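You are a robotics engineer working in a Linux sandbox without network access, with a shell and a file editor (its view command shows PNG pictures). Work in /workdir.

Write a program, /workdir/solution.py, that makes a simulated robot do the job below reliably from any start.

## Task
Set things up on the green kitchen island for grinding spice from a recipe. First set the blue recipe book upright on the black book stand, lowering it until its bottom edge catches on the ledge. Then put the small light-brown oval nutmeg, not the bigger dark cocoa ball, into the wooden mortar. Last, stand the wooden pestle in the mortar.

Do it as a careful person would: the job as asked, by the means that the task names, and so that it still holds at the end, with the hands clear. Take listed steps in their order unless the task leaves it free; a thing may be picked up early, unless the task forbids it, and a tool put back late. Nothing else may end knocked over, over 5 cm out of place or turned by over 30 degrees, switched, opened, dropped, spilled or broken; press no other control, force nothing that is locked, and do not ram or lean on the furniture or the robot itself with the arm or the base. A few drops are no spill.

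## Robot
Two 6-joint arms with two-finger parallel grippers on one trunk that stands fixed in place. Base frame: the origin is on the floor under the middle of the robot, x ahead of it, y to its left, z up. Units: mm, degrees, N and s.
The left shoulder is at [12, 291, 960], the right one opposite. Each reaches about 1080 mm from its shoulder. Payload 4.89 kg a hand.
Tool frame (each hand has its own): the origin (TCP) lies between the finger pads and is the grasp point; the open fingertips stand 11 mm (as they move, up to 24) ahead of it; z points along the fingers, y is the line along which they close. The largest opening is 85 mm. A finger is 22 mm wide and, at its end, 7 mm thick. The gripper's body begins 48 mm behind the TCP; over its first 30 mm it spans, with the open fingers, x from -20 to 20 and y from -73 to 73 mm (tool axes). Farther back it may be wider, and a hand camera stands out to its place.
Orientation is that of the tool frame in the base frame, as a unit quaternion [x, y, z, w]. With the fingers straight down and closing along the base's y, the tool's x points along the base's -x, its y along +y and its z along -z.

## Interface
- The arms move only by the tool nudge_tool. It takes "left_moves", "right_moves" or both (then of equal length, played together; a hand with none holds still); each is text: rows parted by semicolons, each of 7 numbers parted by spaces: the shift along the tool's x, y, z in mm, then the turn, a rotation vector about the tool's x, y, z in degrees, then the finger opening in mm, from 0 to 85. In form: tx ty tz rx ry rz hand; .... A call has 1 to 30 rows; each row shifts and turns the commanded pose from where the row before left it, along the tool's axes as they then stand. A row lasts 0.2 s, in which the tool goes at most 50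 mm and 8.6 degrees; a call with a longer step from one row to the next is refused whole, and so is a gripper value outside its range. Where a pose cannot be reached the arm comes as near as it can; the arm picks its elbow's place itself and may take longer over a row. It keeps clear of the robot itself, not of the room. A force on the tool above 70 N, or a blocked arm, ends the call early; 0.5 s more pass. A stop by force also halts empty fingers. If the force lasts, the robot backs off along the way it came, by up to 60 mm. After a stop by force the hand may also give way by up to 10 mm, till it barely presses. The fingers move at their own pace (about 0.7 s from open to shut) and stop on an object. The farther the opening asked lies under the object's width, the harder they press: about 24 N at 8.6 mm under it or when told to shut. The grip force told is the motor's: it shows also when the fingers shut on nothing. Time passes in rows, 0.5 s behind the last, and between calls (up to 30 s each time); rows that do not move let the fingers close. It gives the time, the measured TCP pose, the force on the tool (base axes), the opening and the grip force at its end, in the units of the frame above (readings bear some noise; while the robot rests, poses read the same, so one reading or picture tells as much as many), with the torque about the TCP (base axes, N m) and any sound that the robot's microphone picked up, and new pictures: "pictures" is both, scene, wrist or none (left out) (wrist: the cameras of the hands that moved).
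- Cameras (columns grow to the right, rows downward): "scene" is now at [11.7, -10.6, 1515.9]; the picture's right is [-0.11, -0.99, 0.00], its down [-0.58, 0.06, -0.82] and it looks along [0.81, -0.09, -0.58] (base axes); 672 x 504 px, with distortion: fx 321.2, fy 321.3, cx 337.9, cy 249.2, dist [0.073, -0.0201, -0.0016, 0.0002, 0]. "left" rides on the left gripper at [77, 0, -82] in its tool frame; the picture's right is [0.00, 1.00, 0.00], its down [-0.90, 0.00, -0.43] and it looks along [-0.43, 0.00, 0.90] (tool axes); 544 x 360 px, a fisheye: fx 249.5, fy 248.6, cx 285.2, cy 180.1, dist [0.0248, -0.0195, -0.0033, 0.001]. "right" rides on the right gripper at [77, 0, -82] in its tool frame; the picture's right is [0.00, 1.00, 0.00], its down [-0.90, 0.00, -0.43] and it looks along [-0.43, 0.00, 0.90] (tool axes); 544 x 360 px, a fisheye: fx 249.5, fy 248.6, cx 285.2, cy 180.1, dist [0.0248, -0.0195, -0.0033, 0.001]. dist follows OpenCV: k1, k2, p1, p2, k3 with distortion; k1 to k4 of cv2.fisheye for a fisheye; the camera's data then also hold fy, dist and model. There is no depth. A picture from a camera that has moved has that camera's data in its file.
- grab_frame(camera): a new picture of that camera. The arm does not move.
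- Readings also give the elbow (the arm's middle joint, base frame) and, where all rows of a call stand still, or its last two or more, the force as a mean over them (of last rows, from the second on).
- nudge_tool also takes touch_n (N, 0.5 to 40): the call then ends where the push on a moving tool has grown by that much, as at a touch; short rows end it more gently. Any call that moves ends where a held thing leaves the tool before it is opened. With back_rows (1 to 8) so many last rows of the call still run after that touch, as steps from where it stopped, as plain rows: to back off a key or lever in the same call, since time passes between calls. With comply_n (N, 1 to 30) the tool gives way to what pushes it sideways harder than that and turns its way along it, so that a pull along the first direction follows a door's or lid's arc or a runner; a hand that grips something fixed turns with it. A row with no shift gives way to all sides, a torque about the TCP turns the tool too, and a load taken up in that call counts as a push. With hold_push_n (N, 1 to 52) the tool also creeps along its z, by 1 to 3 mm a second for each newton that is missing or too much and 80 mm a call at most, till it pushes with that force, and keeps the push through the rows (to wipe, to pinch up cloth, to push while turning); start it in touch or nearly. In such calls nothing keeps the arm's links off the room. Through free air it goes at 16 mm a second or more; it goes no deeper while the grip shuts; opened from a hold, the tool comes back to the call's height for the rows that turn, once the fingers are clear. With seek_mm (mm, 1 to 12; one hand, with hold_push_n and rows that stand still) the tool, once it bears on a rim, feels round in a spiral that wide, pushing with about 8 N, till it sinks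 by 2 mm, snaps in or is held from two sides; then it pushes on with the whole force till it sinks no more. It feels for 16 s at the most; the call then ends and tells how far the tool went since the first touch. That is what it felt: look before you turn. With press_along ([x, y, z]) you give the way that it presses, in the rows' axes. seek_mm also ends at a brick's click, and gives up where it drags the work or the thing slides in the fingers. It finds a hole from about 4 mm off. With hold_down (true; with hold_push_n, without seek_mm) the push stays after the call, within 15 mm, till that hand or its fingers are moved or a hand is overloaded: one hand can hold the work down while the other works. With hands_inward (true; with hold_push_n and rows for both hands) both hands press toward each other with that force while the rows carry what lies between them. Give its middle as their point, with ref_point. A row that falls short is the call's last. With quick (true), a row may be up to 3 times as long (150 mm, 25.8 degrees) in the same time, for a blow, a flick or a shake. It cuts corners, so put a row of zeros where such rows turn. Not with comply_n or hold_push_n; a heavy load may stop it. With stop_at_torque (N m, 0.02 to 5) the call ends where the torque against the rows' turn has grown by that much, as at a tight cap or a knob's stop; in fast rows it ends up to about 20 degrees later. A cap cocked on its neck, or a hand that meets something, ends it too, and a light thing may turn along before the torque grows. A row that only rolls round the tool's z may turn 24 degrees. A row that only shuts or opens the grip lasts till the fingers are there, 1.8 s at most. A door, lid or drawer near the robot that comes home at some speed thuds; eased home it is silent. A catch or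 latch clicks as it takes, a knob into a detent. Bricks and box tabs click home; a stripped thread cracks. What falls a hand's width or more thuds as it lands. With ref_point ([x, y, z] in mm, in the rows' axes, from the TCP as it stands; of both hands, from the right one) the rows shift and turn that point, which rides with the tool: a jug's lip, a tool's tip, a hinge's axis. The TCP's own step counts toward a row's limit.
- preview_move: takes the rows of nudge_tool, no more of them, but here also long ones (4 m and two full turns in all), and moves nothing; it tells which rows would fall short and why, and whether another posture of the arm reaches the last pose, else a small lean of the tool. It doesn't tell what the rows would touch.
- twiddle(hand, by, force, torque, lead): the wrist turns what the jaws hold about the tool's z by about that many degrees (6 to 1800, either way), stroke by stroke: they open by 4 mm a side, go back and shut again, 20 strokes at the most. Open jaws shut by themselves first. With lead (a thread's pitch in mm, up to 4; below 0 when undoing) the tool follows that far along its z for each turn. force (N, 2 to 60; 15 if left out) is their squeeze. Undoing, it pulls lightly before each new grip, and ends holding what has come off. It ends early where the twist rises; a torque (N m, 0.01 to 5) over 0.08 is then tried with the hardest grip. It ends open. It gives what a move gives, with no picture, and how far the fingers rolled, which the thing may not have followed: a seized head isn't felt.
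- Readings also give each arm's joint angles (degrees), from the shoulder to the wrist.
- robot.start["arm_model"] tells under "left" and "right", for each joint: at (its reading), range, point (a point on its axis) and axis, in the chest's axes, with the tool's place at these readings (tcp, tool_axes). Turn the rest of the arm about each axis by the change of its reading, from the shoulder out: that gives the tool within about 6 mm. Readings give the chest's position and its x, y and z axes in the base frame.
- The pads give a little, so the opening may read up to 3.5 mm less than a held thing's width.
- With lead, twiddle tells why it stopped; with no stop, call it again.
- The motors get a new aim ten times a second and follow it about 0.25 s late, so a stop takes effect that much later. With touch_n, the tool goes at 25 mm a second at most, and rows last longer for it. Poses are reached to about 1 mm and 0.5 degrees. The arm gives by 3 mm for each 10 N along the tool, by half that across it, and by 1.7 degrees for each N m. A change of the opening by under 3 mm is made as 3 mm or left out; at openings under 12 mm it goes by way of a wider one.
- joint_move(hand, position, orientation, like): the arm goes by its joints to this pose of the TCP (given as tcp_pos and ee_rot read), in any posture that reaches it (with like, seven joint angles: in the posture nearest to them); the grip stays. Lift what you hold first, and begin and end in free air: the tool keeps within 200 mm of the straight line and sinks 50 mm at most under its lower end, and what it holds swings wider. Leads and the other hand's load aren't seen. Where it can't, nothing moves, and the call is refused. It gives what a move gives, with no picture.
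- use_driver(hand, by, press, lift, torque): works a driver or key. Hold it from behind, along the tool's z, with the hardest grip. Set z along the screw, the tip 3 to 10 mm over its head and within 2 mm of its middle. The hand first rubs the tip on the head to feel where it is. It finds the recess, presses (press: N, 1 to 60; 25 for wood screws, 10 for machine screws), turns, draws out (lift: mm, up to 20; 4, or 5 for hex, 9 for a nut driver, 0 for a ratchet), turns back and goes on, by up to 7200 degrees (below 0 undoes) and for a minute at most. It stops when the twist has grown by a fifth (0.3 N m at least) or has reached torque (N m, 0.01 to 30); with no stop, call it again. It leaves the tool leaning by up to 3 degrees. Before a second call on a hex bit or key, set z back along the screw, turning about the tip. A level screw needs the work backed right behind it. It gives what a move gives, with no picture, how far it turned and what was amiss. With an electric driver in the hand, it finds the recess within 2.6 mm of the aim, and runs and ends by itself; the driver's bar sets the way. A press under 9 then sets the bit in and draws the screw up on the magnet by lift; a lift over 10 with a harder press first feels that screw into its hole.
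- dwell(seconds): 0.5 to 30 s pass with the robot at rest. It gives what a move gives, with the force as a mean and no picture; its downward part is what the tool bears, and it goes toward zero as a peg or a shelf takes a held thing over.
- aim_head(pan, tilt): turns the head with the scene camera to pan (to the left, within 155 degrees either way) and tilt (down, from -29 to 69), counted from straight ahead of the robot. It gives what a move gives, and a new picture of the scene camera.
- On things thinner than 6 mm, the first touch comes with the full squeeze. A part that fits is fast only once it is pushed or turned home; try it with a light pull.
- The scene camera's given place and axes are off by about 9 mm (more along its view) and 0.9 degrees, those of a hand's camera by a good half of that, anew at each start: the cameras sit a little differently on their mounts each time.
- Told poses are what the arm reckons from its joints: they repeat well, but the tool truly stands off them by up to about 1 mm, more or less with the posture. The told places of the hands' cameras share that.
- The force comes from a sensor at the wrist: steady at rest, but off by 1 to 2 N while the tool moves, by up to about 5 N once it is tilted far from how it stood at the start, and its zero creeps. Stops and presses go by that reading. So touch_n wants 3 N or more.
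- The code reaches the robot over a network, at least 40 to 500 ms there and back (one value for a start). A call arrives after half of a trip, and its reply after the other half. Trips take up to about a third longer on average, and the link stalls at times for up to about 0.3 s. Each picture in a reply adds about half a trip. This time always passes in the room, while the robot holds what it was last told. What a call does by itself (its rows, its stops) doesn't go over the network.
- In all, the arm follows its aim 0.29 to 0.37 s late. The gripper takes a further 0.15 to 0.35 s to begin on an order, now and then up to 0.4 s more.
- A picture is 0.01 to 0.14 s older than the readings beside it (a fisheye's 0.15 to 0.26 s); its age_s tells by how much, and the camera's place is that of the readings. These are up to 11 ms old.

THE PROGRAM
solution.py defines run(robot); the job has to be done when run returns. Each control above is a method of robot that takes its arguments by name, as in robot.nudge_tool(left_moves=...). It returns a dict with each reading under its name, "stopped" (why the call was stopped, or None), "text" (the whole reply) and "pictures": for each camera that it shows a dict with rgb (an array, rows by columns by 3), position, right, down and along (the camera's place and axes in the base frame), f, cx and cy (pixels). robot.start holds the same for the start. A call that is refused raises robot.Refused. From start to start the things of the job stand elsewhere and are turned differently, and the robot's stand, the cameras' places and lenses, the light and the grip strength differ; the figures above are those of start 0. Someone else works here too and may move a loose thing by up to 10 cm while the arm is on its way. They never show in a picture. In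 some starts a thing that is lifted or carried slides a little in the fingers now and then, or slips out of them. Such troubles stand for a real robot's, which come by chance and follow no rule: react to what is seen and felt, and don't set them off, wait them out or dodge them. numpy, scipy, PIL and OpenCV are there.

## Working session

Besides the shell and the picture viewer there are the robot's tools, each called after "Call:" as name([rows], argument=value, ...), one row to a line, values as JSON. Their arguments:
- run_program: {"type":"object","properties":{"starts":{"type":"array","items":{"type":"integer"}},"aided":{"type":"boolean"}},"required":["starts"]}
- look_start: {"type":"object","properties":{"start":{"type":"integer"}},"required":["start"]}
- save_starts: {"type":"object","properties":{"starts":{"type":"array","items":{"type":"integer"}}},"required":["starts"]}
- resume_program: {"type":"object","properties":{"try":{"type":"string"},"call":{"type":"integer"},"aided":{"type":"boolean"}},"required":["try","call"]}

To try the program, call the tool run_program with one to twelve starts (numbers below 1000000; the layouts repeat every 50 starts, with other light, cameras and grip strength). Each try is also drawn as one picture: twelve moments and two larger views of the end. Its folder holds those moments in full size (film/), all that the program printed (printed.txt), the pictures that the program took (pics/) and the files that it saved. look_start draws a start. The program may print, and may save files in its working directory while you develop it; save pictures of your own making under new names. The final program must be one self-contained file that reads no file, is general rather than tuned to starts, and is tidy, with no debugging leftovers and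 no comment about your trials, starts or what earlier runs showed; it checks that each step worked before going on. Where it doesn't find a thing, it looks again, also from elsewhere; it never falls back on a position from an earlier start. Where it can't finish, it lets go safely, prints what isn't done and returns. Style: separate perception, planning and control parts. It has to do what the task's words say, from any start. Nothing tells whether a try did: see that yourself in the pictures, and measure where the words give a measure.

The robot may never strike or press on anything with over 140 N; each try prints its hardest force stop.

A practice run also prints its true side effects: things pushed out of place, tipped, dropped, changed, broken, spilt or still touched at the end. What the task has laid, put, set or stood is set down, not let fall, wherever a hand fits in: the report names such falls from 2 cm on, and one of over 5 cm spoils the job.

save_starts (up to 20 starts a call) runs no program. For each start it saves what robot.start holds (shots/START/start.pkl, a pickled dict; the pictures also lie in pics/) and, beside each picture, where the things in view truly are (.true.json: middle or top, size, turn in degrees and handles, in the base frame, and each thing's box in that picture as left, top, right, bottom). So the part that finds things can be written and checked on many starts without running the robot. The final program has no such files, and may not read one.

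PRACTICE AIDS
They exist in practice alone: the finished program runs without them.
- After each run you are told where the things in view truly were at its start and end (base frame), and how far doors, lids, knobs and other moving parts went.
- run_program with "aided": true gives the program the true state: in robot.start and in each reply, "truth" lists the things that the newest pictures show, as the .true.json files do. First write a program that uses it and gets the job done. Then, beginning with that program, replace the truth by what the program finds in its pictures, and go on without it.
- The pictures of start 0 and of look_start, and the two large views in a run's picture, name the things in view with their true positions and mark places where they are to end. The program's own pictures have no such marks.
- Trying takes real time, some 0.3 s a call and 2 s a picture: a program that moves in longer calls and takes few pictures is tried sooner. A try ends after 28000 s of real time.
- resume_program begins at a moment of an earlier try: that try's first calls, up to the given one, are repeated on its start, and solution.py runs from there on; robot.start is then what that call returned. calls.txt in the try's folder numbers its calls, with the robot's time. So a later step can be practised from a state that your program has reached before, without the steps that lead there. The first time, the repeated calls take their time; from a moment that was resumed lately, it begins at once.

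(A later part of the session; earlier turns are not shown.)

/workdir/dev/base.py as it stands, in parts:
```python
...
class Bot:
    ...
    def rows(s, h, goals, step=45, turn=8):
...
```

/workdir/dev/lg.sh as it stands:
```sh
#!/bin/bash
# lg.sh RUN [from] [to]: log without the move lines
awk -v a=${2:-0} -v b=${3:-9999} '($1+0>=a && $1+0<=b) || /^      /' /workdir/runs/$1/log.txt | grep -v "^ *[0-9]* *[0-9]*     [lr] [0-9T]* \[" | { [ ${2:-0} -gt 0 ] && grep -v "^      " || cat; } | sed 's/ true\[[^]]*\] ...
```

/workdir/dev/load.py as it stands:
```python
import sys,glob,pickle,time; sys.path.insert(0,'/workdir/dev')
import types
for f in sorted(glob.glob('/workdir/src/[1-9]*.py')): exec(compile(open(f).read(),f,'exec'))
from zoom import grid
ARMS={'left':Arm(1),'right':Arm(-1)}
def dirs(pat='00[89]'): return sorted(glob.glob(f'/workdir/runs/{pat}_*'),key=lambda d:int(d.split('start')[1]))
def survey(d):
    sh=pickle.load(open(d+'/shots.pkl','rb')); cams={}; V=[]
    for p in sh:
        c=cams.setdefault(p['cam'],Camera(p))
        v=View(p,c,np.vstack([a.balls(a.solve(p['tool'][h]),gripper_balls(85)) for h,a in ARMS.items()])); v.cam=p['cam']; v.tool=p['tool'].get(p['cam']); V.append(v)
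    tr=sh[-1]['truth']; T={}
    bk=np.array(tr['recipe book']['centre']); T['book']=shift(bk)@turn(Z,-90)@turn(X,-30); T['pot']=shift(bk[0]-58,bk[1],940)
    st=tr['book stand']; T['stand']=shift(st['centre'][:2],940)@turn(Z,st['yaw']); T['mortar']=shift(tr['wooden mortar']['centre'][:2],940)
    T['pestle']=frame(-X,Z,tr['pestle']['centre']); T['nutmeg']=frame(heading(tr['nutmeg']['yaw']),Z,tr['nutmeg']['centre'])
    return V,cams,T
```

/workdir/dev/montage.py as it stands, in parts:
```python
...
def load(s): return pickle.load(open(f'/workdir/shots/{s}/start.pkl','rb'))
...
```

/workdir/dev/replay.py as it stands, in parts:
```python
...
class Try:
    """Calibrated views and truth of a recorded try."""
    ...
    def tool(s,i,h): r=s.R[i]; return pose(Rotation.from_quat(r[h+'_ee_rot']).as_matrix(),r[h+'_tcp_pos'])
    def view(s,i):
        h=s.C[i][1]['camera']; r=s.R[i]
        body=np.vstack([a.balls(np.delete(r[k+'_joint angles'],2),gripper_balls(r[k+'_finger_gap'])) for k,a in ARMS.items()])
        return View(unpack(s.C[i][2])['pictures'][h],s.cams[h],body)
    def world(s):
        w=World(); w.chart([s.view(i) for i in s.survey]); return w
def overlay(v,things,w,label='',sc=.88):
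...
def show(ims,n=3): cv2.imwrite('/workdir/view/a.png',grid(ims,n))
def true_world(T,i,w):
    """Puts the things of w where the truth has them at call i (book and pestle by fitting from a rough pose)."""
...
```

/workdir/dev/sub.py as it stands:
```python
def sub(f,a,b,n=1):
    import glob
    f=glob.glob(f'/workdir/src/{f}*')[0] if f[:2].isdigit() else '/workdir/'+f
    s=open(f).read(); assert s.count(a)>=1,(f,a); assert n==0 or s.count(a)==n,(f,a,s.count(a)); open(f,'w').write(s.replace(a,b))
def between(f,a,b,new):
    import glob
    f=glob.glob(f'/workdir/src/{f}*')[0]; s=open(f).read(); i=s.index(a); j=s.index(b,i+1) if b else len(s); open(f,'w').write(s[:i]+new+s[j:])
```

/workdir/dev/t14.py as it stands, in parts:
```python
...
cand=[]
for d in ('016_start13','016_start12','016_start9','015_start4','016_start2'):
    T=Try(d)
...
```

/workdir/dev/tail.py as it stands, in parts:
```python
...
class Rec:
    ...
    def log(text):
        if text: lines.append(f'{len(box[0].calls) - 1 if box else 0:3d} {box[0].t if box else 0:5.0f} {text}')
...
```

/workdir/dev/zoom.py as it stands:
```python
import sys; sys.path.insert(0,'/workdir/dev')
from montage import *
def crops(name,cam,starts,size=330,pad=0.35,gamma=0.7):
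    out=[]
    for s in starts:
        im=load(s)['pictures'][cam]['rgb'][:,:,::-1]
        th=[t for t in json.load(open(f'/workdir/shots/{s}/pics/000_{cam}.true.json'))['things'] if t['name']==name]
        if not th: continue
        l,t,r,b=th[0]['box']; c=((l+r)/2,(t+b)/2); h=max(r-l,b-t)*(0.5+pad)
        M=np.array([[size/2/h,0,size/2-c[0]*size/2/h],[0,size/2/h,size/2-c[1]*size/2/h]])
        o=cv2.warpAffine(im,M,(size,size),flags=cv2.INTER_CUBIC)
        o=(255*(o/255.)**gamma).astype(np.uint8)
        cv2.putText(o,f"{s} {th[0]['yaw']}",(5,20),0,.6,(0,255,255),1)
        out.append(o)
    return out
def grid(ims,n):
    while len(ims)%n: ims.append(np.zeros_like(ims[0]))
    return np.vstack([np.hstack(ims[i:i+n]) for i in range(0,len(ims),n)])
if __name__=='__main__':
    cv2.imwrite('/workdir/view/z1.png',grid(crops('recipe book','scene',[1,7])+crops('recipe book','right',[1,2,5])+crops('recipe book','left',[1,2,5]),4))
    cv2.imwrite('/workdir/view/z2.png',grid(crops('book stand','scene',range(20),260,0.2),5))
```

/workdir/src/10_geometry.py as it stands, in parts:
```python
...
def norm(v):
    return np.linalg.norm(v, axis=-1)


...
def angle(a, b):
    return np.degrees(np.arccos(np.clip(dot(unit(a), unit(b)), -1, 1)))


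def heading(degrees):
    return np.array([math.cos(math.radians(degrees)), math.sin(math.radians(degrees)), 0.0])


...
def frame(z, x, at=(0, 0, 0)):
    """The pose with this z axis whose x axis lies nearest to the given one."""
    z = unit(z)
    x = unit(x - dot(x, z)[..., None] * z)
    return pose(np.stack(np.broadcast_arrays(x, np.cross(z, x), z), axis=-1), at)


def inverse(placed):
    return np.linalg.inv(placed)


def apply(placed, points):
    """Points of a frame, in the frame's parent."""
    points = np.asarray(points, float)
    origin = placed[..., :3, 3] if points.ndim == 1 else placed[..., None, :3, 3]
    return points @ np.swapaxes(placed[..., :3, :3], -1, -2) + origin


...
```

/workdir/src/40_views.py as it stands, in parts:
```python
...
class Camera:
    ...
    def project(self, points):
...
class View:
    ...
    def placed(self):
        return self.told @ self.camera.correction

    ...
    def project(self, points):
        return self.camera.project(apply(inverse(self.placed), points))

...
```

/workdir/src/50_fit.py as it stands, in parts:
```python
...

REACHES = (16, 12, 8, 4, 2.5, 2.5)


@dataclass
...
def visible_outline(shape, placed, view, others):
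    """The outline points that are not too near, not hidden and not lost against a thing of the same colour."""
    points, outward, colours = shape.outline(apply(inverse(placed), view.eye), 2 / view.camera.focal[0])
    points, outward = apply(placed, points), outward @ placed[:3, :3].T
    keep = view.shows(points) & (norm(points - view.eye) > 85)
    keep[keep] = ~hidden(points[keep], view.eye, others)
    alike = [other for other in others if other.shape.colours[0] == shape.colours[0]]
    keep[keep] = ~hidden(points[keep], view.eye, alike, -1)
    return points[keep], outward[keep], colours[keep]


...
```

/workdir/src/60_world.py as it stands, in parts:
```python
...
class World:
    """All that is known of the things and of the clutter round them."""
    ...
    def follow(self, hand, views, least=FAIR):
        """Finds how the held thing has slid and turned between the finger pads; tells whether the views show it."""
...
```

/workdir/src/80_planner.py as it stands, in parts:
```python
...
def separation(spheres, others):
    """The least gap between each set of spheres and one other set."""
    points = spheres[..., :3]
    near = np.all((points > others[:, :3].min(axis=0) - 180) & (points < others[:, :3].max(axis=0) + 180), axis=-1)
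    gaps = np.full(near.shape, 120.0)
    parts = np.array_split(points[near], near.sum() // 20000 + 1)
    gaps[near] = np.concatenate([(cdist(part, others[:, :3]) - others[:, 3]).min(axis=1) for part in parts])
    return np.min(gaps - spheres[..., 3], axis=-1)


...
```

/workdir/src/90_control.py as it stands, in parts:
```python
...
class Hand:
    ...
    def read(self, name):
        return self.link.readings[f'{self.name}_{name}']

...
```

```bash
cd /workdir; ls -la runs/017_start21 runs/017_start21/pics | head -40; tail -5 runs/017_start21/calls.txt | cut -c1-300; cat runs/017_start21/printed.txt; free -m; dmesg 2>/dev/null | tail -5
```

```text
runs/017_start21:
total 1632
drwxr-xr-x  4 agent agent    4096 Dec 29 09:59 .
drwxr-xr-x 77 agent agent    4096 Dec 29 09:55 ..
-rw-r--r--  1 agent agent     723 Jan  1  1970 calls.txt
drwxr-xr-x  2 agent agent    4096 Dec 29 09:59 film
-rw-r--r--  1 agent agent 1554334 Jan  1  1970 film.png
drwxr-xr-x  2 agent agent    4096 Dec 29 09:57 pics
-rw-r--r--  1 agent agent       0 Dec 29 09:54 printed.txt
-rw-r--r--  1 agent agent   90264 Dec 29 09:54 solution.py

runs/017_start21/pics:
total 5020
drwxr-xr-x 2 agent agent   4096 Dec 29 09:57 .
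drwxr-xr-x 4 agent agent   4096 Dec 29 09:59 ..
-rw-r--r-- 1 agent agent    269 Jan  1  1970 000_left.json
-rw-r--r-- 1 agent agent 244985 Jan  1  1970 000_left.png
-rw-r--r-- 1 agent agent    266 Jan  1  1970 000_right.json
-rw-r--r-- 1 agent agent 302060 Jan  1  1970 000_right.png
-rw-r--r-- 1 agent agent    273 Jan  1  1970 000_scene.json
-rw-r--r-- 1 agent agent 553243 Jan  1  1970 000_scene.png
-rw-r--r-- 1 agent agent    272 Jan  1  1970 002_right.json
-rw-r--r-- 1 agent agent 309192 Jan  1  1970 002_right.png
-rw-r--r-- 1 agent agent    271 Jan  1  1970 005_right.json
-rw-r--r-- 1 agent agent 308289 Jan  1  1970 005_right.png
-rw-r--r-- 1 agent agent    274 Jan  1  1970 007_right.json
-rw-r--r-- 1 agent agent 310215 Jan  1  1970 007_right.png
-rw-r--r-- 1 agent agent    275 Jan  1  1970 010_right.json
-rw-r--r-- 1 agent agent 298898 Jan  1  1970 010_right.png
-rw-r--r-- 1 agent agent    276 Jan  1  1970 012_right.json
-rw-r--r-- 1 agent agent 299030 Jan  1  1970 012_right.png
-rw-r--r-- 1 agent agent    276 Jan  1  1970 015_right.json
-rw-r--r-- 1 agent agent 300128 Jan  1  1970 015_right.png
-rw-r--r-- 1 agent agent    273 Jan  1  1970 019_left.json
-rw-r--r-- 1 agent agent 265140 Jan  1  1970 019_left.png
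-rw-r--r-- 1 agent agent    273 Jan  1  1970 022_left.json
-rw-r--r-- 1 agent agent 249918 Jan  1  1970 022_left.png
-rw-r--r-- 1 agent agent    275 Jan  1  1970 024_left.json
-rw-r--r-- 1 agent agent 264485 Jan  1  1970 024_left.png
-rw-r--r-- 1 agent agent    277 Jan  1  1970 027_left.json
31 81.3 s grab_frame
32 87.0 s nudge_tool
33 88.4 s nudge_tool
34 90.7 s nudge_tool
35 100.2 s nudge_tool
               total        used        free      shared  buff/cache   available
Mem:            3984         377        3417          13         413        3607
Swap:              0           0           0
```

```bash
cd /workdir; dev/lg.sh 017_start19 27 100; echo; dev/lg.sh 017_start27 27 75
```

```text
 31 88 locate book v2 True [0.73/236] err[2 0 0] yaw-90.0 tilt12 up29
 34 100 SET_DOWN book
 34 100 goal at[ 0 -22 122] up12
 39 119 locate stand v2 True [0.81/158] err[1 0 0] yaw-105.0 tilt0 up0
 39 119 follow True [0.56/136 0.56/136 0.63/129] [-0.5 -0.3 0.6 -0. -0.3 -0.6] err[1 0 1] yaw-105.0 tilt10
 39 119 goal at[ 15 -7 122] up14
 42 125 locate stand v2 True [0.77/110] err[2 0 0] yaw-105.0 tilt0 up0
 42 125 follow True [0.73/151 0.73/151] [-0.2 -0.1 0.1 -0.1 0. 0.1] err[1 1 1] yaw-112.0 tilt3
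 42 125 goal at[ 0 -22 122] up12
 45 129 locate stand v2 True [0.68/85] err[2 0 0] yaw-105.0 tilt0 up0
 45 129 follow True [0.71/152 0.74/152] [ 0.5 -0.3 -0.4 0.2 0.1 -0. ] err[2 1 1] yaw-106.0 tilt6
 45 129 goal at[ -9 -7 122] up14
 48 133 locate stand v2 True [0.74/81] err[2 0 0] yaw-105.0 tilt0 up0
 48 133 follow True [0.71/150 0.71/150] [ 0.4 -0.1 -0.2 -0.1 0.1 0.4] err[1 0 0] yaw-113.0 tilt4
 48 133 goal at[ 0 -22 122] up12
 51 137 locate stand v2 True [0.62/84 s0.62/84] err[2 0 0] yaw-105.0 tilt0 up0
 51 137 follow True [0.75/146 0.74/146] [-0.2 -0.3 0.2 0.2 -0.1 -0.1] err[2 0 1] yaw-105.0 tilt6
 51 137 goal at[ -9 -7 122] up14
 54 142 locate stand v2 True [0.72/78] err[2 0 0] yaw-105.0 tilt0 up0
 54 142 follow True [0.76/143 0.76/144] [ 0.2 -0.1 -0. -0.1 0.1 0.3] err[1 0 1] yaw-112.0 tilt4
 54 142 PRINT Trying again: the book does not come to rest over the stand.
 54 142 SET_DOWN book
 54 142 goal at[ -9 -7 122] up14
 58 148 locate stand v2 True [0.67/58] err[2 0 0] yaw-105.0 tilt0 up0
 58 148 follow True [0.77/147 0.79/146] [-0.2 -0.1 0. -0. -0.1 0.1] err[ 1 -1 1] yaw-112.0 tilt4
 58 148 goal at[ 0 -22 122] up12
 61 152 locate stand v2 True [0.57/64 s0.59/65] err[2 0 0] yaw-105.0 tilt0 up0
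 61 152 follow True [0.75/147 0.75/147] [ 0.1 -0.3 -0.1 0.1 -0. -0.3] err[2 0 0] yaw-105.0 tilt6
 61 152 goal at[ -9 -7 122] up14
 64 158 locate stand v2 True [0.65/60] err[2 0 0] yaw-105.0 tilt0 up0
 64 158 follow True [0.78/146 0.78/146] [-0.1 -0.1 0.2 -0.1 0.2 0.2] err[2 0 0] yaw-113.0 tilt4
 64 158 goal at[ 0 -22 122] up12
 67 162 locate stand v2 True [0.59/64 s0.60/66] err[2 0 0] yaw-105.0 tilt0 up0
 67 162 follow True [0.78/143 0.78/143] [ 0.6 -0.3 -0.1 0.1 -0.1 -0.3] err[3 0 1] yaw-105.0 tilt6
 67 162 goal at[ -9 -7 122] up14
 70 167 locate stand v2 True [0.64/59] err[2 0 0] yaw-105.0 tilt0 up0
 70 167 follow True [0.79/145 0.79/145] [-0.5 -0. -0.1 -0.3 0. 0.2] err[2 0 0] yaw-113.0 tilt4
 70 167 goal at[ 0 -22 122] up12
 73 171 locate stand v2 True [0.61/61 s0.62/62] err[2 0 0] yaw-105.0 tilt0 up0
 73 171 follow True [0.77/146 0.77/146] [ 0.2 -0.3 0.2 0.1 0. -0.2] err[3 0 0] yaw-105.0 tilt6
 73 171 PRINT Trying again: the book does not come to rest over the stand.
 73 171 SET_DOWN book
 73 171 goal at[ 0 -22 122] up12
 77 179 locate stand v2 True [0.63/76] err[2 0 0] yaw-105.0 tilt0 up0
 77 179 follow True [0.77/146 0.77/146] [ 0.1 -0.2 0.2 -0. -0. -0.1] err[3 0 0] yaw-105.0 tilt6
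 77 179 goal at[ 0 -22 122] up12
 81 186 locate stand v2 True [0.58/70 s0.57/69] err[2 0 0] yaw-105.0 tilt0 up0
 81 186 follow True [0.78/120 0.77/120] [-0.1 -0.2 -0. 0.3 0.1 -0.4] err[3 0 0] yaw-105.0 tilt6
 85 195 locate book v2 True [0.35/293 s0.76/280 0.76/280] err[0 0 0] yaw-105.0 tilt6 up24
 85 195 PICK_UP nutmeg
 85 195 grasp left cost14 gap46 at[16 0 0] z[-1. 0. 0.] phi-90 s-1
 90 210 locate nutmeg v2 True [0.77/79] err[0 1 0] yaw-84.0 tilt0 up90 pep11/8.0
 95 226 SET_DOWN nutmeg
 95 226 goal at[-10 -18 51] up102
100 240 locate mortar v2 True [0.65/146] err[ 1 -1 0] yaw45.0 tilt0 up0 pep12/17.4
100 240 goal at[-10 -18 51] up102

 31 75 locate book v2 True [0.71/199] err[2 1 0] yaw-90.0 tilt12 up29
 34 85 SET_DOWN book
 34 85 goal at[ 0 -22 122] up12
 39 103 locate stand v2 True [0.51/170 s0.52/170] err[-1 0 0] yaw-118.0 tilt0 up0
 39 103 follow True [0.82/137 0.82/137] [-0.8 -0.1 -0.7 0.3 -0.2 -0.1] err[2 1 2] yaw-119.0 tilt8
 39 103 goal at[ 0 -22 122] up12
 42 107 locate stand v2 True [0.63/105] err[4 1 0] yaw-118.0 tilt0 up0
 42 107 follow True [0.83/137 0.82/137] [ 0.2 -0.2 -0.5 0.5 0.2 0. ] err[ 1 -1 2] yaw-118.0 tilt6
 42 107 goal at[ 15 -7 122] up14
 45 110 locate stand v2 True [0.66/118] err[ 4 -1 0] yaw-118.0 tilt0 up0
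 45 110 follow True [0.83/139 0.82/139] [-0.5 0.1 0.4 -0.1 -0.3 0.2] err[2 0 1] yaw-123.0 tilt3
 45 110 goal at[ 0 -22 122] up12
 48 112 locate stand v2 True [0.61/106 s0.59/105] err[4 1 0] yaw-118.0 tilt0 up0
 48 112 follow True [0.81/135 0.80/135] [ 0.5 -0.2 -0.6 0.4 0.4 -0.1] err[ 1 -1 2] yaw-119.0 tilt6
 48 112 goal at[ 15 -7 122] up14
 51 116 locate stand v2 True [0.71/118] err[ 3 -1 0] yaw-118.0 tilt0 up0
 51 116 follow True [0.83/139 0.82/140] [-0.5 0.2 0.7 -0.3 -0.4 0.4] err[1 0 1] yaw-123.0 tilt4
 51 116 goal at[ 0 -22 122] up12
 54 118 locate stand v2 True [0.61/105 s0.56/105] err[4 1 0] yaw-118.0 tilt0 up0
 54 118 follow True [0.83/137 0.82/137] [ 0.6 -0.2 -0.5 0.5 0.4 -0.1] err[ 2 -2 1] yaw-119.0 tilt6
 54 118 PRINT Trying again: the book does not come to rest over the stand.
 54 118 SET_DOWN book
 54 118 goal at[ 15 -7 122] up14
 58 125 locate stand v2 True [0.52/122 s0.57/107] err[-5 1 0] yaw-118.0 tilt0 up0
 58 125 follow True [0.84/137 0.84/137] [-0.1 -0.2 0.6 0.3 -0. 0.2] err[ 2 -1 1] yaw-119.0 tilt6
 58 125 goal at[ 0 -22 122] up12
 61 129 locate stand v2 True [0.56/110 s0.52/109] err[3 1 0] yaw-118.0 tilt0 up0
 61 129 follow True [0.84/136 0.84/137] [-0.2 -0.2 0.2 0.1 0. 0.2] err[ 3 -1 1] yaw-116.0 tilt5
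 62 132 PRINT Trying again: the book did not come down on the stand as it should.
 62 132 SET_DOWN book
 62 132 goal at[ 15 -7 122] up14
 66 137 locate stand v2 True [0.62/142 s0.54/142] err[-1 -1 0] yaw-118.0 tilt0 up0
 66 137 follow True [0.79/134 0.79/135] [ 0.7 0. 0.1 -0.2 0. 0. ] err[ 1 -1 0] yaw-116.0 tilt5
 66 137 goal at[ 0 -22 122] up12
 70 144 locate stand v2 True [0.62/119 s0.65/125] err[-5 -1 0] yaw-117.0 tilt0 up0
 70 144 follow True [0.79/118 0.79/118] [ 0.1 -0.1 -0.2 0. -0. -0.1] err[ 2 -1 0] yaw-116.0 tilt6
 74 150 locate book v2 True [0.55/225 s0.68/292 0.68/292] err[0 0 1] yaw-117.0 tilt6 up23
 74 150 PICK_UP nutmeg
 74 150 grasp left cost13 gap46 at[16 0 0] z[-1. 0. 0.] phi-90 s1
```

```bash
cd /workdir; awk '$1>=55 && $1<=73' runs/017_start27/log.txt | cut -c1-170; dev/lg.sh 017_start26 88 150; dev/lg.sh 017_start29 26 45
```

```text
 55   121     r 3 [ 919  -61 1186] g0.00/16.1 25.9N F[1.4, -0.3, -2.8] 
 56   125     l 8 [ 733   52 1269] g85.0/85.3 0.0N F[-0.5, -0.4, -0.2] 
 58   125   locate book stand v2 True [0.52/122 s0.57/107] err[-5  1  0] true[ 925  -37 1041] yaw-118.0 tilt0 up0
 58   125   follow True [0.84/137 0.84/137] [-0.1 -0.2  0.6  0.3 -0.   0.2] err[ 2 -1  1] true[ 913  -31 1093] yaw-119.0 tilt6
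 58   125   goal at[  0 -22 122] up12
 59   129     r 10T [ 910  -58 1178] g0.00/16.1 26.4N F[1.3, -0.1, -2.5] stopped in row 9 (right hand): the force on the tool changed by as much as was asked; the command
 61   129   locate book stand v2 True [0.56/110 s0.52/109] err[3 1 0] true[ 925  -37 1041] yaw-118.0 tilt0 up0
 61   129   follow True [0.84/136 0.84/137] [-0.2 -0.2  0.2  0.1  0.   0.2] err[ 3 -1  1] true[ 902  -27 1086] yaw-116.0 tilt5
 62   132     r 3 [ 911  -60 1186] g0.00/16.1 25.5N F[1.5, 0.2, -3.1] 
 62   132 PRINT Trying again: the recipe book did not come down on the book stand as it should.
 62   132 SET_DOWN recipe book
 62   132   goal at[ 15  -7 122] up14
 63   133     r 3 [ 911  -60 1186] g0.00/16.1 25.6N F[1.5, 0.3, -3.0] 
 64   137     l 10 [ 697  155 1331] g85.0/85.3 0.1N F[0.5, 0.1, -0.2] 
 66   137   locate book stand v2 True [0.62/142 s0.54/142] err[-1 -1  0] true[ 925  -37 1041] yaw-118.0 tilt0 up0
 66   137   follow True [0.79/134 0.79/135] [ 0.7  0.   0.1 -0.2  0.   0. ] err[ 1 -1  0] true[ 904  -28 1094] yaw-116.0 tilt5
 66   137   goal at[  0 -22 122] up12
 67   141     r 8T [ 912  -59 1168] g0.00/16.1 25.9N F[2.2, -0.4, -2.4] 
 68   144     r 14T [ 911  -58 1158] g0.00/16.1 25.7N F[1.7, 0.1, -2.3] stopped in row 8 (right hand): the force on the tool changed by as much as was asked; the commande
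 70   144   locate book stand v2 True [0.62/119 s0.65/125] err[-5 -1  0] true[ 923  -36 1041] yaw-117.0 tilt0 up0
 70   144   follow True [0.79/118 0.79/118] [ 0.1 -0.1 -0.2  0.  -0.  -0.1] err[ 2 -1  0] true[ 903  -28 1066] yaw-116.0 tilt6
 71   146     r 1 [ 911  -58 1159] g25.0/25.5 0.6N F[1.3, 0.8, 0.7] 
 72   150     r 18T [ 895 -122 1220] g25.0/25.5 0.0N F[1.3, 0.9, -0.4] 
 91 223 locate mortar v2 True [0.74/176] err[0 1 0] yaw173.0 tilt0 up0 pep5/95.2
 91 223 follow True [0.38/79 0.40/74 0.47/44] [ -8.6 0.2 -16.7 0. -17.1 -0. ] err[-3 24 11] yaw-140.0 tilt74
 91 223 goal at[-22 0 135] up0
 94 229 locate mortar v2 True [0.71/102] err[-3 -1 0] yaw173.0 tilt0 up0 pep5/76.2
 94 229 follow True [0.27/55 0.42/57 0.44/57] [ 5.6 0.1 6.6 0. 4.8 -0. ] err[-5 14 -6] yaw110.0 tilt105
 94 229 goal at[-22 0 135] up0
 97 232 locate mortar v2 True [0.73/102] err[-4 -1 0] yaw173.0 tilt0 up0 pep5/60.9
 97 232 follow True [0.42/56 0.43/55 0.43/55] [ 0.1 -0. 0.3 -0. -0. 0. ] err[-6 14 -5] yaw111.0 tilt101
 97 232 goal at[-22 0 135] up0
100 239 locate mortar v2 True [0.73/102] err[-3 -1 0] yaw173.0 tilt0 up0 pep5/48.8
100 239 follow True [0.39/37 0.47/36 0.48/35] [-1.3 0. 6.9 0. 5.4 0. ] err[-2 5 -8] yaw113.0 tilt99
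101 244 PRINT Trying again: the pestle did not come down on the mortar as it should.
101 244 SET_DOWN pestle
101 244 goal at[ 0 22 135] up0
105 250 locate mortar v2 True [0.70/96] err[-1 0 0] yaw173.0 tilt0 up0 pep5/39.0
105 250 follow True [0.36/52 0.58/47 0.59/47] [ 4.2 -0.1 1.3 -0. 3.6 -0.1] err[-1 2 -4] yaw112.0 tilt94
105 250 goal at[ 0 22 135] up0
108 253 locate mortar v2 True [0.67/99] err[-2 0 0] yaw173.0 tilt0 up0 pep5/31.2
108 253 follow True [0.66/56 0.66/56] [-0.1 -0.1 0.5 0. 0. 0. ] err[-1 2 -4] yaw-63.0 tilt90
108 253 goal at[ 0 22 135] up0
112 262 locate mortar v2 True [0.75/116] err[-1 0 0] yaw173.0 tilt0 up0 pep5/25.0
112 262 follow True [0.41/37 0.50/39 0.51/39] [ 3.9 0.1 -2.4 -0. 0.2 0. ] err[-1 2 1] yaw-150.0 tilt90
116 269 locate pestle v2 True [0.14/73 s0.48/69 0.59/47] err[-3 -2 -2] yaw105.0 tilt137 up53 pep5/20.0
116 269 PICK_UP pestle
116 269 grasp left cost23 gap50 at[-3 5 58] z[ 0.43 -0.75 -0.5 ] phi41 s0
121 285 locate pestle v2 True [0.57/53 s0.26/31 0.28/58] err[ 1 3 -2] yaw105.0 tilt137 up51 pep5/16.0
124 296 SET_DOWN pestle
124 296 goal at[ 0 22 135] up0
128 302 locate mortar v2 True [0.70/134] err[1 1 0] yaw173.0 tilt0 up0 pep5/12.8
128 302 follow True [0.53/43 0.53/43 0.56/43] [ 0. 0.4 -0.5 -0.1 0.1 0.1] err[2 2 0] yaw103.0 tilt133
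128 302 goal at[ 0 22 135] up0
132 312 locate mortar v2 True [0.77/100] err[2 0 0] yaw173.0 tilt0 up0 pep5/10.2
132 312 follow True [0.60/83 0.60/83 0.60/84] [ 0.2 -0.2 -0.7 0.1 0.3 -0.2] err[1 0 1] yaw27.0 tilt90
132 312 goal at[ 0 22 135] up0
136 320 locate mortar v2 True [0.66/126] err[2 0 0] yaw173.0 tilt0 up0 pep5/8.2
136 320 follow True [0.47/47 0.47/47 0.47/47] [-0.5 -0. 0.3 0. -0. -0. ] err[2 0 2] yaw-18.0 tilt90
140 328 locate pestle v2 True [0.61/69 s0.42/93 0.62/69] err[ 2 -1 1] yaw103.0 tilt90 up1 pep5/6.5
 26 57 chart 0.85/468 0.70/712 0.80/333 0.72/792 0.89/394 0.86/261
 26 57 PICK_UP book
 26 57 grasp right cost28 gap40 at[ 0 0 84] z[ 0.26 0. -0.97] phi15 s1
 31 82 locate book v2 True [0.80/228] err[ 1 1 -1] yaw-90.0 tilt12 up29
 33 92 PRINT Trying again: the fingers met something on their way to the book.
 35 92 locate book v2 True [0.78/220] err[1 1 0] yaw-90.0 tilt12 up29
 35 92 PICK_UP book
 35 92 grasp right cost27 gap26 at[24 0 84] z[ 0.26 0. -0.97] phi15 s1
 40 100 locate book v2 True [0.75/240] err[ 2 1 -1] yaw-90.0 tilt12 up29
 43 110 SET_DOWN book
 43 110 goal at[ 0 -16 121] up15
```

```bash
cd /workdir/dev; cat recshow.py; awk '$1>=80 && $1<=91' ../runs/017_start26/log.txt | cut -c1-170; cat > t20.py <<'E'
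"""Replays the pestle's follow() calls of recorded tries."""
from replay import *
import re,types
np.set_printoptions(suppress=True,linewidth=170,precision=1)
def cases(d):
    T=Try(d); w=T.world(); hand=None; L=open(f'/workdir/runs/{d}/log.txt').read().split('\n')
    k=[int(l.split()[0]) for l in L if 'PICK_UP pestle' in l]
    if not k: return
    F={int(l.split()[0]) for l in L if ' follow ' in l}; true_world(T,k[0],w); w.nutmeg.placed=None; grips=0
    for i,(n,kw,x) in list(enumerate(T.C))[k[0]:]:
        if n=='nudge_tool':
            h='left' if 'left_moves' in kw else 'right'; rows=kw[h+'_moves'].split(';'); o=float(rows[-1].split()[-1])
            if len(rows)==1 and o==0 and 22<x[h+'_finger_gap']<32:
                tr=T.truths[i]['pestle']
                if tr['centre'][2]>975: return
                w.pestle.placed=frame(heading(tr['yaw']),Z,tr['centre'])
                hand=types.SimpleNamespace(name=h,load=w.pestle,hold=inverse(T.tool(i,h))@w.pestle.placed)
            elif len(rows)==1 and hand and h==hand.name and o==62: return
        if i in F and hand:
            I=[j for j in (i-1,i) if j in T.shots]
            hand.tool=T.tool(i,hand.name); w.pestle.placed=hand.tool@hand.hold
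            yield T,w,i,hand,[T.view(j) for j in I]
if __name__=='__main__':
  rat=[]; f0=World.fit
  def fit(s,*a,**k): r=f0(s,*a,**k); rat.append(f'{r.rating:.2f}/{r.seen}'); return r
  World.fit=fit; ims=[]
  for d in sys.argv[1].split(','):
    for T,w,i,hand,V in cases(d):
        if len(sys.argv)>2 and i>int(sys.argv[2]): break
        rat.clear(); w.follow(hand,V); tr=T.truths[i]['pestle']
        print(d,i,rat,'err',w.pestle.placed[:3,3]-tr['centre'],'up',angle(w.pestle.placed[:3,2],Z).round(),tr['tilt'],flush=True)
        ims+=[overlay(v,[w.pestle],w,f'{d[4:]} {i}') for v in V]
  show(ims[:9])
E
python t20.py 017_start26 100
```

```text
import sys; sys.path.insert(0,'/workdir/dev')
from zoom import *
def pics(d):
    C=pickle.load(open(f'/workdir/runs/{d}/rec.pkl','rb')); return C,{i:(k,p) for i,(n,kw,r) in enumerate(C) for k,p in r['pictures'].items()}
if __name__=='__main__':
    C,P=pics(sys.argv[1]); ims=[]
    idx=[i for i in eval(sys.argv[2]) if i in P]; sc=float(sys.argv[3]) if len(sys.argv)>3 else .88
    for i in idx:
        k,p=P[i]; im=cv2.imdecode(p['rgb'],1)[:,:,::-1]; im=cv2.resize((255*(im/255)**.7).astype(np.uint8),None,fx=sc,fy=sc,interpolation=cv2.INTER_AREA); cv2.putText(im,f"{i} {k}",(5,20),0,.6,(0,255,255),2); ims.append(im)
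    cv2.imwrite('/workdir/view/a.png',grid(ims,3 if sc<1.01 else 2))
 80   193     l 14 [ 688  398 1046] g50.0/50.0 0.0N F[-0.3, 1.2, 1.4] 
 81   196     r 12 [ 778  103 1189] g25.0/25.2 0.1N F[2.0, 1.9, -0.1] 
 83   196   locate pestle v2 True [0.78/142] err[ 1 -1  0] true[759 413 961] yaw-180.0 tilt9 up91 pep4/108.1
 84   203     l 24T [737 411 970] g50.0/50.0 0.1N F[-0.2, 1.5, 0.9] 
 85   204     l 1 [737 411 970] g0.00/27.6 41.1N F[-0.5, 1.4, 0.6] 
 86   206     l 7 [731 411 994] g0.00/27.6 41.1N F[-0.2, 1.6, -1.6] 
 86   206 SET_DOWN pestle
 86   206   goal at[-22   0 135] up0
 87   212     r 26 [ 398 -448 1350] g25.0/25.2 0.1N F[-0.2, -1.4, -0.2] 
 88   219     l 30 [ 714  229 1144] g0.00/27.6 40.7N F[-0.4, -0.4, -1.1] 
 89   223     r 13 [ 485 -130 1384] g25.0/25.2 0.1N F[2.3, 1.0, 0.3] 
 91   223   locate mortar v2 True [0.74/176] err[0 1 0] true[719 110 993] yaw173.0 tilt0 up0 pep5/95.2
 91   223   follow True [0.38/79 0.40/74 0.47/44] [ -8.6   0.2 -16.7   0.  -17.1  -0. ] err[-3 24 11] true[ 728  231 1124] yaw-140.0 tilt74
 91   223   goal at[-22   0 135] up0
017_start26 91 ['0.37/74', '0.40/76', '0.45/72'] err [-6.9 -6.8  6.4] up 50.0 74
017_start26 94 ['0.32/69', '0.43/53', '0.44/54'] err [-5.5 13.4 -5.7] up 5.0 105
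017_start26 97 ['0.42/55', '0.41/55', '0.43/55'] err [-6.3 13.5 -4.3] up 0.0 101
017_start26 100 ['0.38/36', '0.51/37', '0.49/36'] err [-2.   3.9 -8. ] up 6.0 99
```

View /workdir/view/a.png

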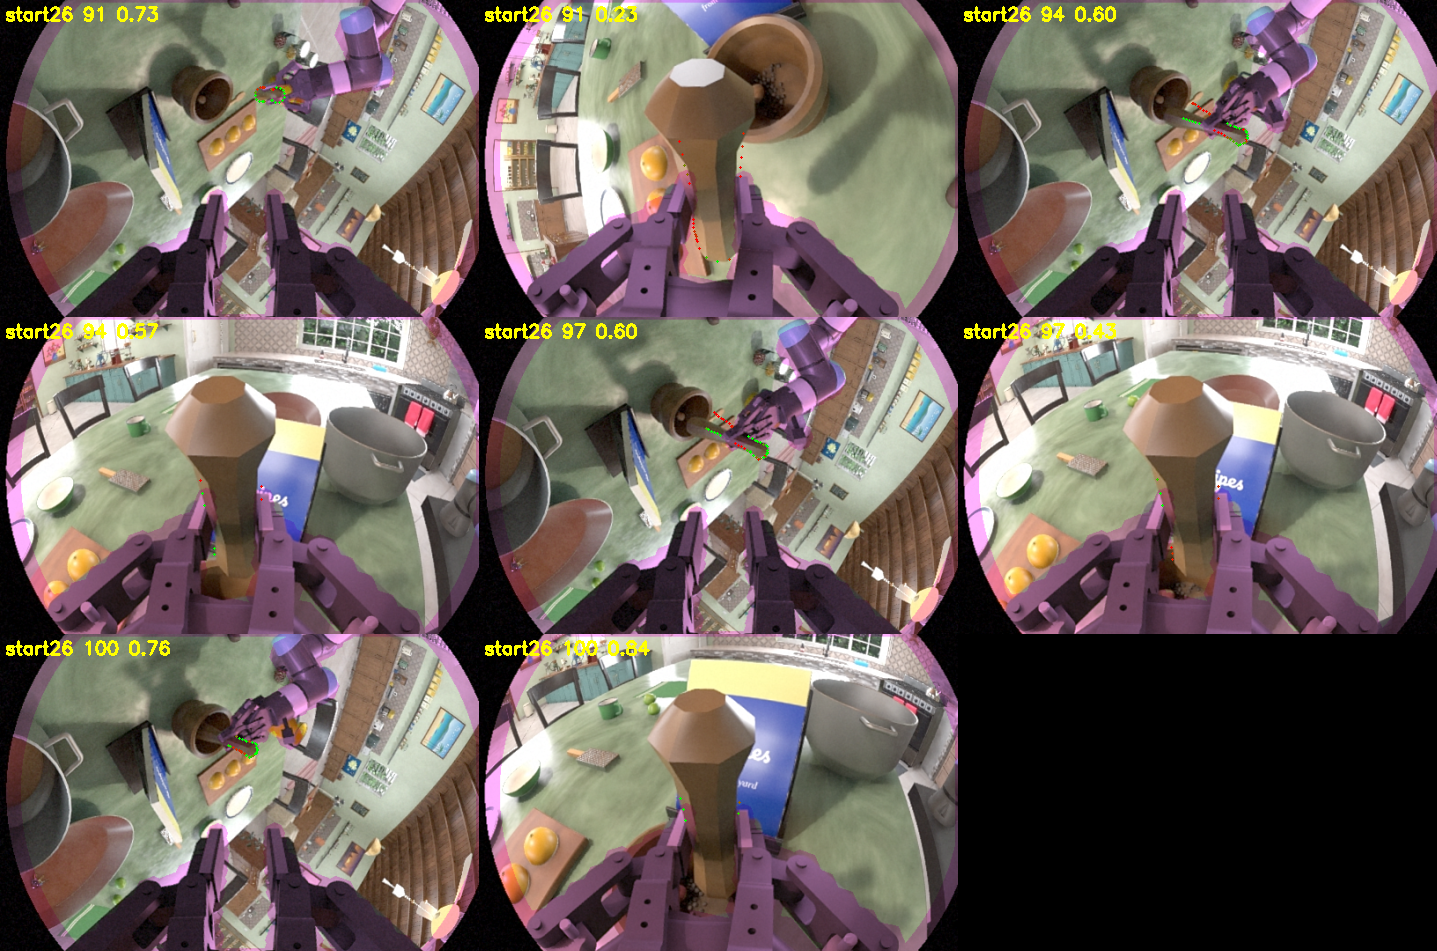

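```bash
cd /workdir/dev; python - <<'E'
from sub import *
sub('80',"parts = np.array_split(points[near], near.sum() // 20000 + 1)","parts = np.array_split(points[near], near.sum() // 2000 + 1)")
sub('50',"(norm(points - view.eye) > 85)","(norm(points - view.eye) > NEAREST)")
sub('50',"REACHES = (16, 12, 8, 4, 2.5, 2.5)\n","REACHES = (16, 12, 8, 4, 2.5, 2.5)\nNEAREST = 85.0\n")
E
cat > t21.py <<'E'
from t20 import *
import load
rat=[]; f0=World.fit
def fit(s,*a,**k): r=f0(s,*a,**k); rat.append(r.rating); return r
World.fit=fit
for d in sorted(glob.glob('/workdir/runs/01[567]_*'))[int(sys.argv[1])::2]:
    d=d.split('/')[-1]
    if not os.path.exists(f'/workdir/runs/{d}/rec.pkl'): continue
    holds={}
    for T,w,i,hand,V in cases(d):
        tr=T.truths[i]['pestle']; s=f'{d[2:]} {i} true{abs(tr["tilt"]-90)}'
        for near in (85,30):
            load.NEAREST=near; hand.hold=holds.setdefault(near,hand.hold if not holds or near==85 else first)
            if near==85 and len(holds)==1: first=hand.hold
            w.pestle.placed=hand.tool@hand.hold; rat.clear(); ok=w.follow(hand,V); holds[near]=hand.hold
            s+=f' | {max(rat):.2f}{"" if ok else "?"} e{norm(w.pestle.placed[:3,3]-tr["centre"]):.0f} up{angle(w.pestle.placed[:3,2],Z):.0f}'
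        print(s,flush=True)
E
(timeout 560 python t21.py 0 > /tmp/a0 2>&1 & timeout 560 python t21.py 1 > /tmp/a1 2>&1; wait); cat /tmp/a0 /tmp/a1
```

```text
5_start1 89 true41 | 0.59 e7 up77 | 0.59 e2 up76
5_start1 92 true0 | 0.60 e6 up1 | 0.60 e2 up1
5_start1 96 true0 | 0.60 e5 up1 | 0.57 e2 up1
5_start3 103 true16 | 0.51 e11 up47 | 0.56 e1 up45
5_start3 106 true1 | 0.65 e3 up1 | 0.63 e1 up2
5_start3 109 true0 | 0.66 e4 up0 | 0.66 e1 up1
5_start3 113 true1 | 0.58 e4 up1 | 0.49 e1 up0
5_start6 97 true77 | 0.58 e1 up82 | 0.59 e1 up82
5_start6 101 true1 | 0.67 e6 up1 | 0.65 e4 up1
5_start6 105 true0 | 0.55 e6 up1 | 0.52 e7 up3
6_start0 123 true30 | 0.60 e11 up65 | 0.47 e1 up64
6_start0 126 true0 | 0.63 e3 up1 | 0.62 e2 up1
6_start0 130 true0 | 0.57 e6 up1 | 0.48 e3 up1
6_start11 90 true45 | 0.53 e7 up86 | 0.54 e6 up86
6_start11 94 true0 | 0.64 e5 up1 | 0.65 e5 up1
6_start11 98 true0 | 0.58 e6 up0 | 0.54 e5 up1
6_start13 185 true22 | 0.48 e2 up57 | 0.45 e4 up57
6_start13 188 true3 | 0.59 e4 up3 | 0.54 e2 up3
6_start13 191 true0 | 0.62 e4 up0 | 0.59 e2 up0
6_start13 195 true0 | 0.51 e7 up1 | 0.40 e1 up1
6_start17 100 true47 | 0.58 e4 up65 | 0.58 e4 up65
6_start17 103 true0 | 0.68 e2 up1 | 0.68 e2 up1
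6_start17 107 true0 | 0.58 e3 up1 | 0.58 e3 up1
6_start2 90 true38 | 0.67 e4 up68 | 0.61 e7 up68
6_start2 93 true0 | 0.66 e5 up1 | 0.64 e1 up1
6_start2 96 true1 | 0.67 e6 up1 | 0.64 e2 up1
6_start2 100 true1 | 0.61 e9 up1 | 0.74 e0 up0
6_start8 101 true55 | 0.61 e11 up85 | 0.55 e1 up84
6_start8 105 true0 | 0.56 e10 up1 | 0.50 e3 up1
6_start8 109 true2 | 0.48 e10 up2 | 0.57 e6 up5
7_start16 266 true4 | 0.52 e1 up12 | 0.58 e1 up11
7_start16 269 true1 | 0.62 e4 up0 | 0.61 e1 up0
7_start16 273 true1 | 0.43 e22 up8 | 0.48 e4 up3
7_start20 96 true33 | 0.62 e5 up76 | 0.57 e8 up75
7_start20 100 true8 | 0.61 e6 up10 | 0.54 e5 up10
7_start20 103 true1 | 0.63 e6 up0 | 0.58 e5 up0
7_start20 107 true1 | 0.55 e9 up0 | 0.51 e2 up1
7_start22 108 true35 | 0.65 e1 up69 | 0.67 e1 up69
7_start22 111 true0 | 0.62 e6 up1 | 0.54 e1 up1
7_start22 115 true0 | 0.57 e6 up1 | 0.59 e1 up1
7_start24 110 true23 | 0.62 e11 up57 | 0.53 e1 up56
7_start24 113 true1 | 0.55 e6 up1 | 0.55 e2 up2
7_start24 116 true0 | 0.54 e6 up0 | 0.57 e1 up1
7_start24 120 true0 | 0.44 e6 up1 | 0.57 e2 up1
7_start26 91 true16 | 0.45 e12 up50 | 0.43? e0 up48
7_start26 94 true15 | 0.44 e16 up5 | 0.43 e1 up17
7_start26 97 true11 | 0.43 e15 up0 | 0.46 e2 up12
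7_start26 100 true9 | 0.51 e9 up6 | 0.44 e2 up12
7_start26 105 true4 | 0.58 e4 up4 | 0.58 e2 up4
7_start26 108 true0 | 0.65 e4 up0 | 0.64 e4 up0
7_start26 112 true0 | 0.51 e2 up0 | 0.57 e3 up1
7_start28 93 true20 | 0.57 e7 up64 | 0.50 e11 up64
7_start28 96 true1 | 0.60 e7 up1 | 0.50 e2 up1
7_start28 99 true0 | 0.58 e6 up1 | 0.49 e2 up1
7_start28 103 true1 | 0.50 e10 up2 | 0.47 e2 up0
5_start15 89 true82 | 0.73 e2 up83 | 0.69 e2 up82
5_start15 93 true2 | 0.66 e5 up3 | 0.60 e1 up2
5_start15 97 true1 | 0.45 e2 up1 | 0.49 e2 up0
5_start7 201 true26 | 0.55 e2 up65 | 0.57 e2 up65
5_start7 204 true1 | 0.57 e3 up1 | 0.57 e2 up1
5_start7 207 true1 | 0.59 e3 up1 | 0.58 e3 up1
5_start7 211 true1 | 0.46 e3 up0 | 0.50 e4 up1
6_start10 122 true12 | 0.45 e4 up56 | 0.46 e13 up55
6_start10 125 true1 | 0.62 e3 up1 | 0.57 e3 up2
6_start10 129 true1 | 0.58 e5 up0 | 0.56 e4 up0
6_start12 129 true7 | 0.65 e2 up18 | 0.64 e2 up18
6_start12 132 true4 | 0.61 e1 up5 | 0.61 e1 up5
6_start12 135 true0 | 0.58 e1 up1 | 0.59 e1 up1
6_start12 139 true2 | 0.51 e11 up3 | 0.47 e14 up5
6_start18 124 true48 | 0.63 e1 up83 | 0.63 e0 up83
6_start18 127 true2 | 0.67 e5 up2 | 0.58 e1 up3
6_start18 130 true0 | 0.69 e5 up0 | 0.61 e1 up1
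6_start18 134 true0 | 0.60 e5 up0 | 0.55 e1 up0
6_start5 95 true59 | 0.44 e2 up70 | 0.49 e3 up70
6_start5 98 true1 | 0.46 e2 up0 | 0.58 e2 up1
6_start5 101 true0 | 0.50 e2 up1 | 0.60 e2 up1
6_start5 105 true0 | 0.52 e1 up0 | 0.60 e2 up0
6_start9 104 true5 | 0.49 e3 up32 | 0.49 e3 up32
6_start9 107 true1 | 0.48 e1 up1 | 0.48 e1 up1
6_start9 111 true0 | 0.50 e2 up1 | 0.50 e2 up1
7_start19 124 true29 | 0.58 e1 up55 | 0.55 e4 up56
7_start19 127 true3 | 0.67 e2 up2 | 0.65 e0 up2
7_start19 130 true0 | 0.68 e2 up1 | 0.65 e1 up1
7_start19 134 true0 | 0.59 e7 up1 | 0.60 e5 up3
7_start23 90 true68 | 0.42? e1 up79 | 0.51 e1 up79
7_start23 92 true68 | 0.57 e2 up79 | 0.56 e6 up79
7_start23 96 true1 | 0.65 e5 up0 | 0.63 e6 up0
7_start23 100 true0 | 0.50 e6 up0 | 0.51 e6 up0
7_start25 99 true31 | 0.65 e5 up70 | 0.58 e0 up68
7_start25 102 true1 | 0.61 e4 up1 | 0.60 e1 up0
7_start25 106 true1 | 0.59 e5 up1 | 0.59 e1 up0
7_start27 113 true23 | 0.43 e1 up57 | 0.46 e1 up57
7_start27 116 true1 | 0.61 e5 up1 | 0.53 e4 up1
7_start27 120 true1 | 0.53 e9 up1 | 0.50 e3 up1
7_start29 103 true47 | 0.60 e1 up79 | 0.55 e1 up79
7_start29 106 true0 | 0.58 e3 up0 | 0.56 e1 up0
7_start29 110 true1 | 0.48 e4 up0 | 0.60 e1 up0
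```

```bash
cd /workdir/dev; sed -i 's/^NEAREST = 85.0/NEAREST = 30.0/' ../src/50_fit.py; cat > t22.py <<'E'
from t20 import *
ims=[]
for d,I in (('016_start12',(135,139)),('016_start11',(94,)),('017_start28',(93,)),('017_start23',(96,)),('016_start8',(109,))):
    for T,w,i,hand,V in cases(d):
        w.follow(hand,V)
        if i in I:
            e=apply(inverse(w.pestle.placed),T.truths[i]['pestle']['centre']); print(d,i,e)
            for v in V:
                im=overlay(v,[w.pestle],w,'',2.0); c=v.project(apply(w.pestle.placed,[0,0,60]) if norm(v.eye-w.pestle.centre)<200 else w.pestle.centre)*2
                x,y=np.clip(c-[180,170],0,[1088-360,720-340]).astype(int); im=im[y:y+340,x:x+360].copy(); cv2.putText(im,f'{d[4:]} {i}',(5,20),0,.6,(0,255,255),2); ims.append(im)
show(ims,4)
E
python t22.py
```

```text
016_start12 135 [ 0.7  0.2 -0.1]
016_start12 139 [13.4 -2.2  1. ]
016_start11 94 [ 3.5 -0.7  3.6]
017_start28 93 [  0.2   0.1 -10.7]
017_start23 96 [ 4.7 -2.   2.1]
016_start8 109 [-5.6  0.6 -0.9]
```

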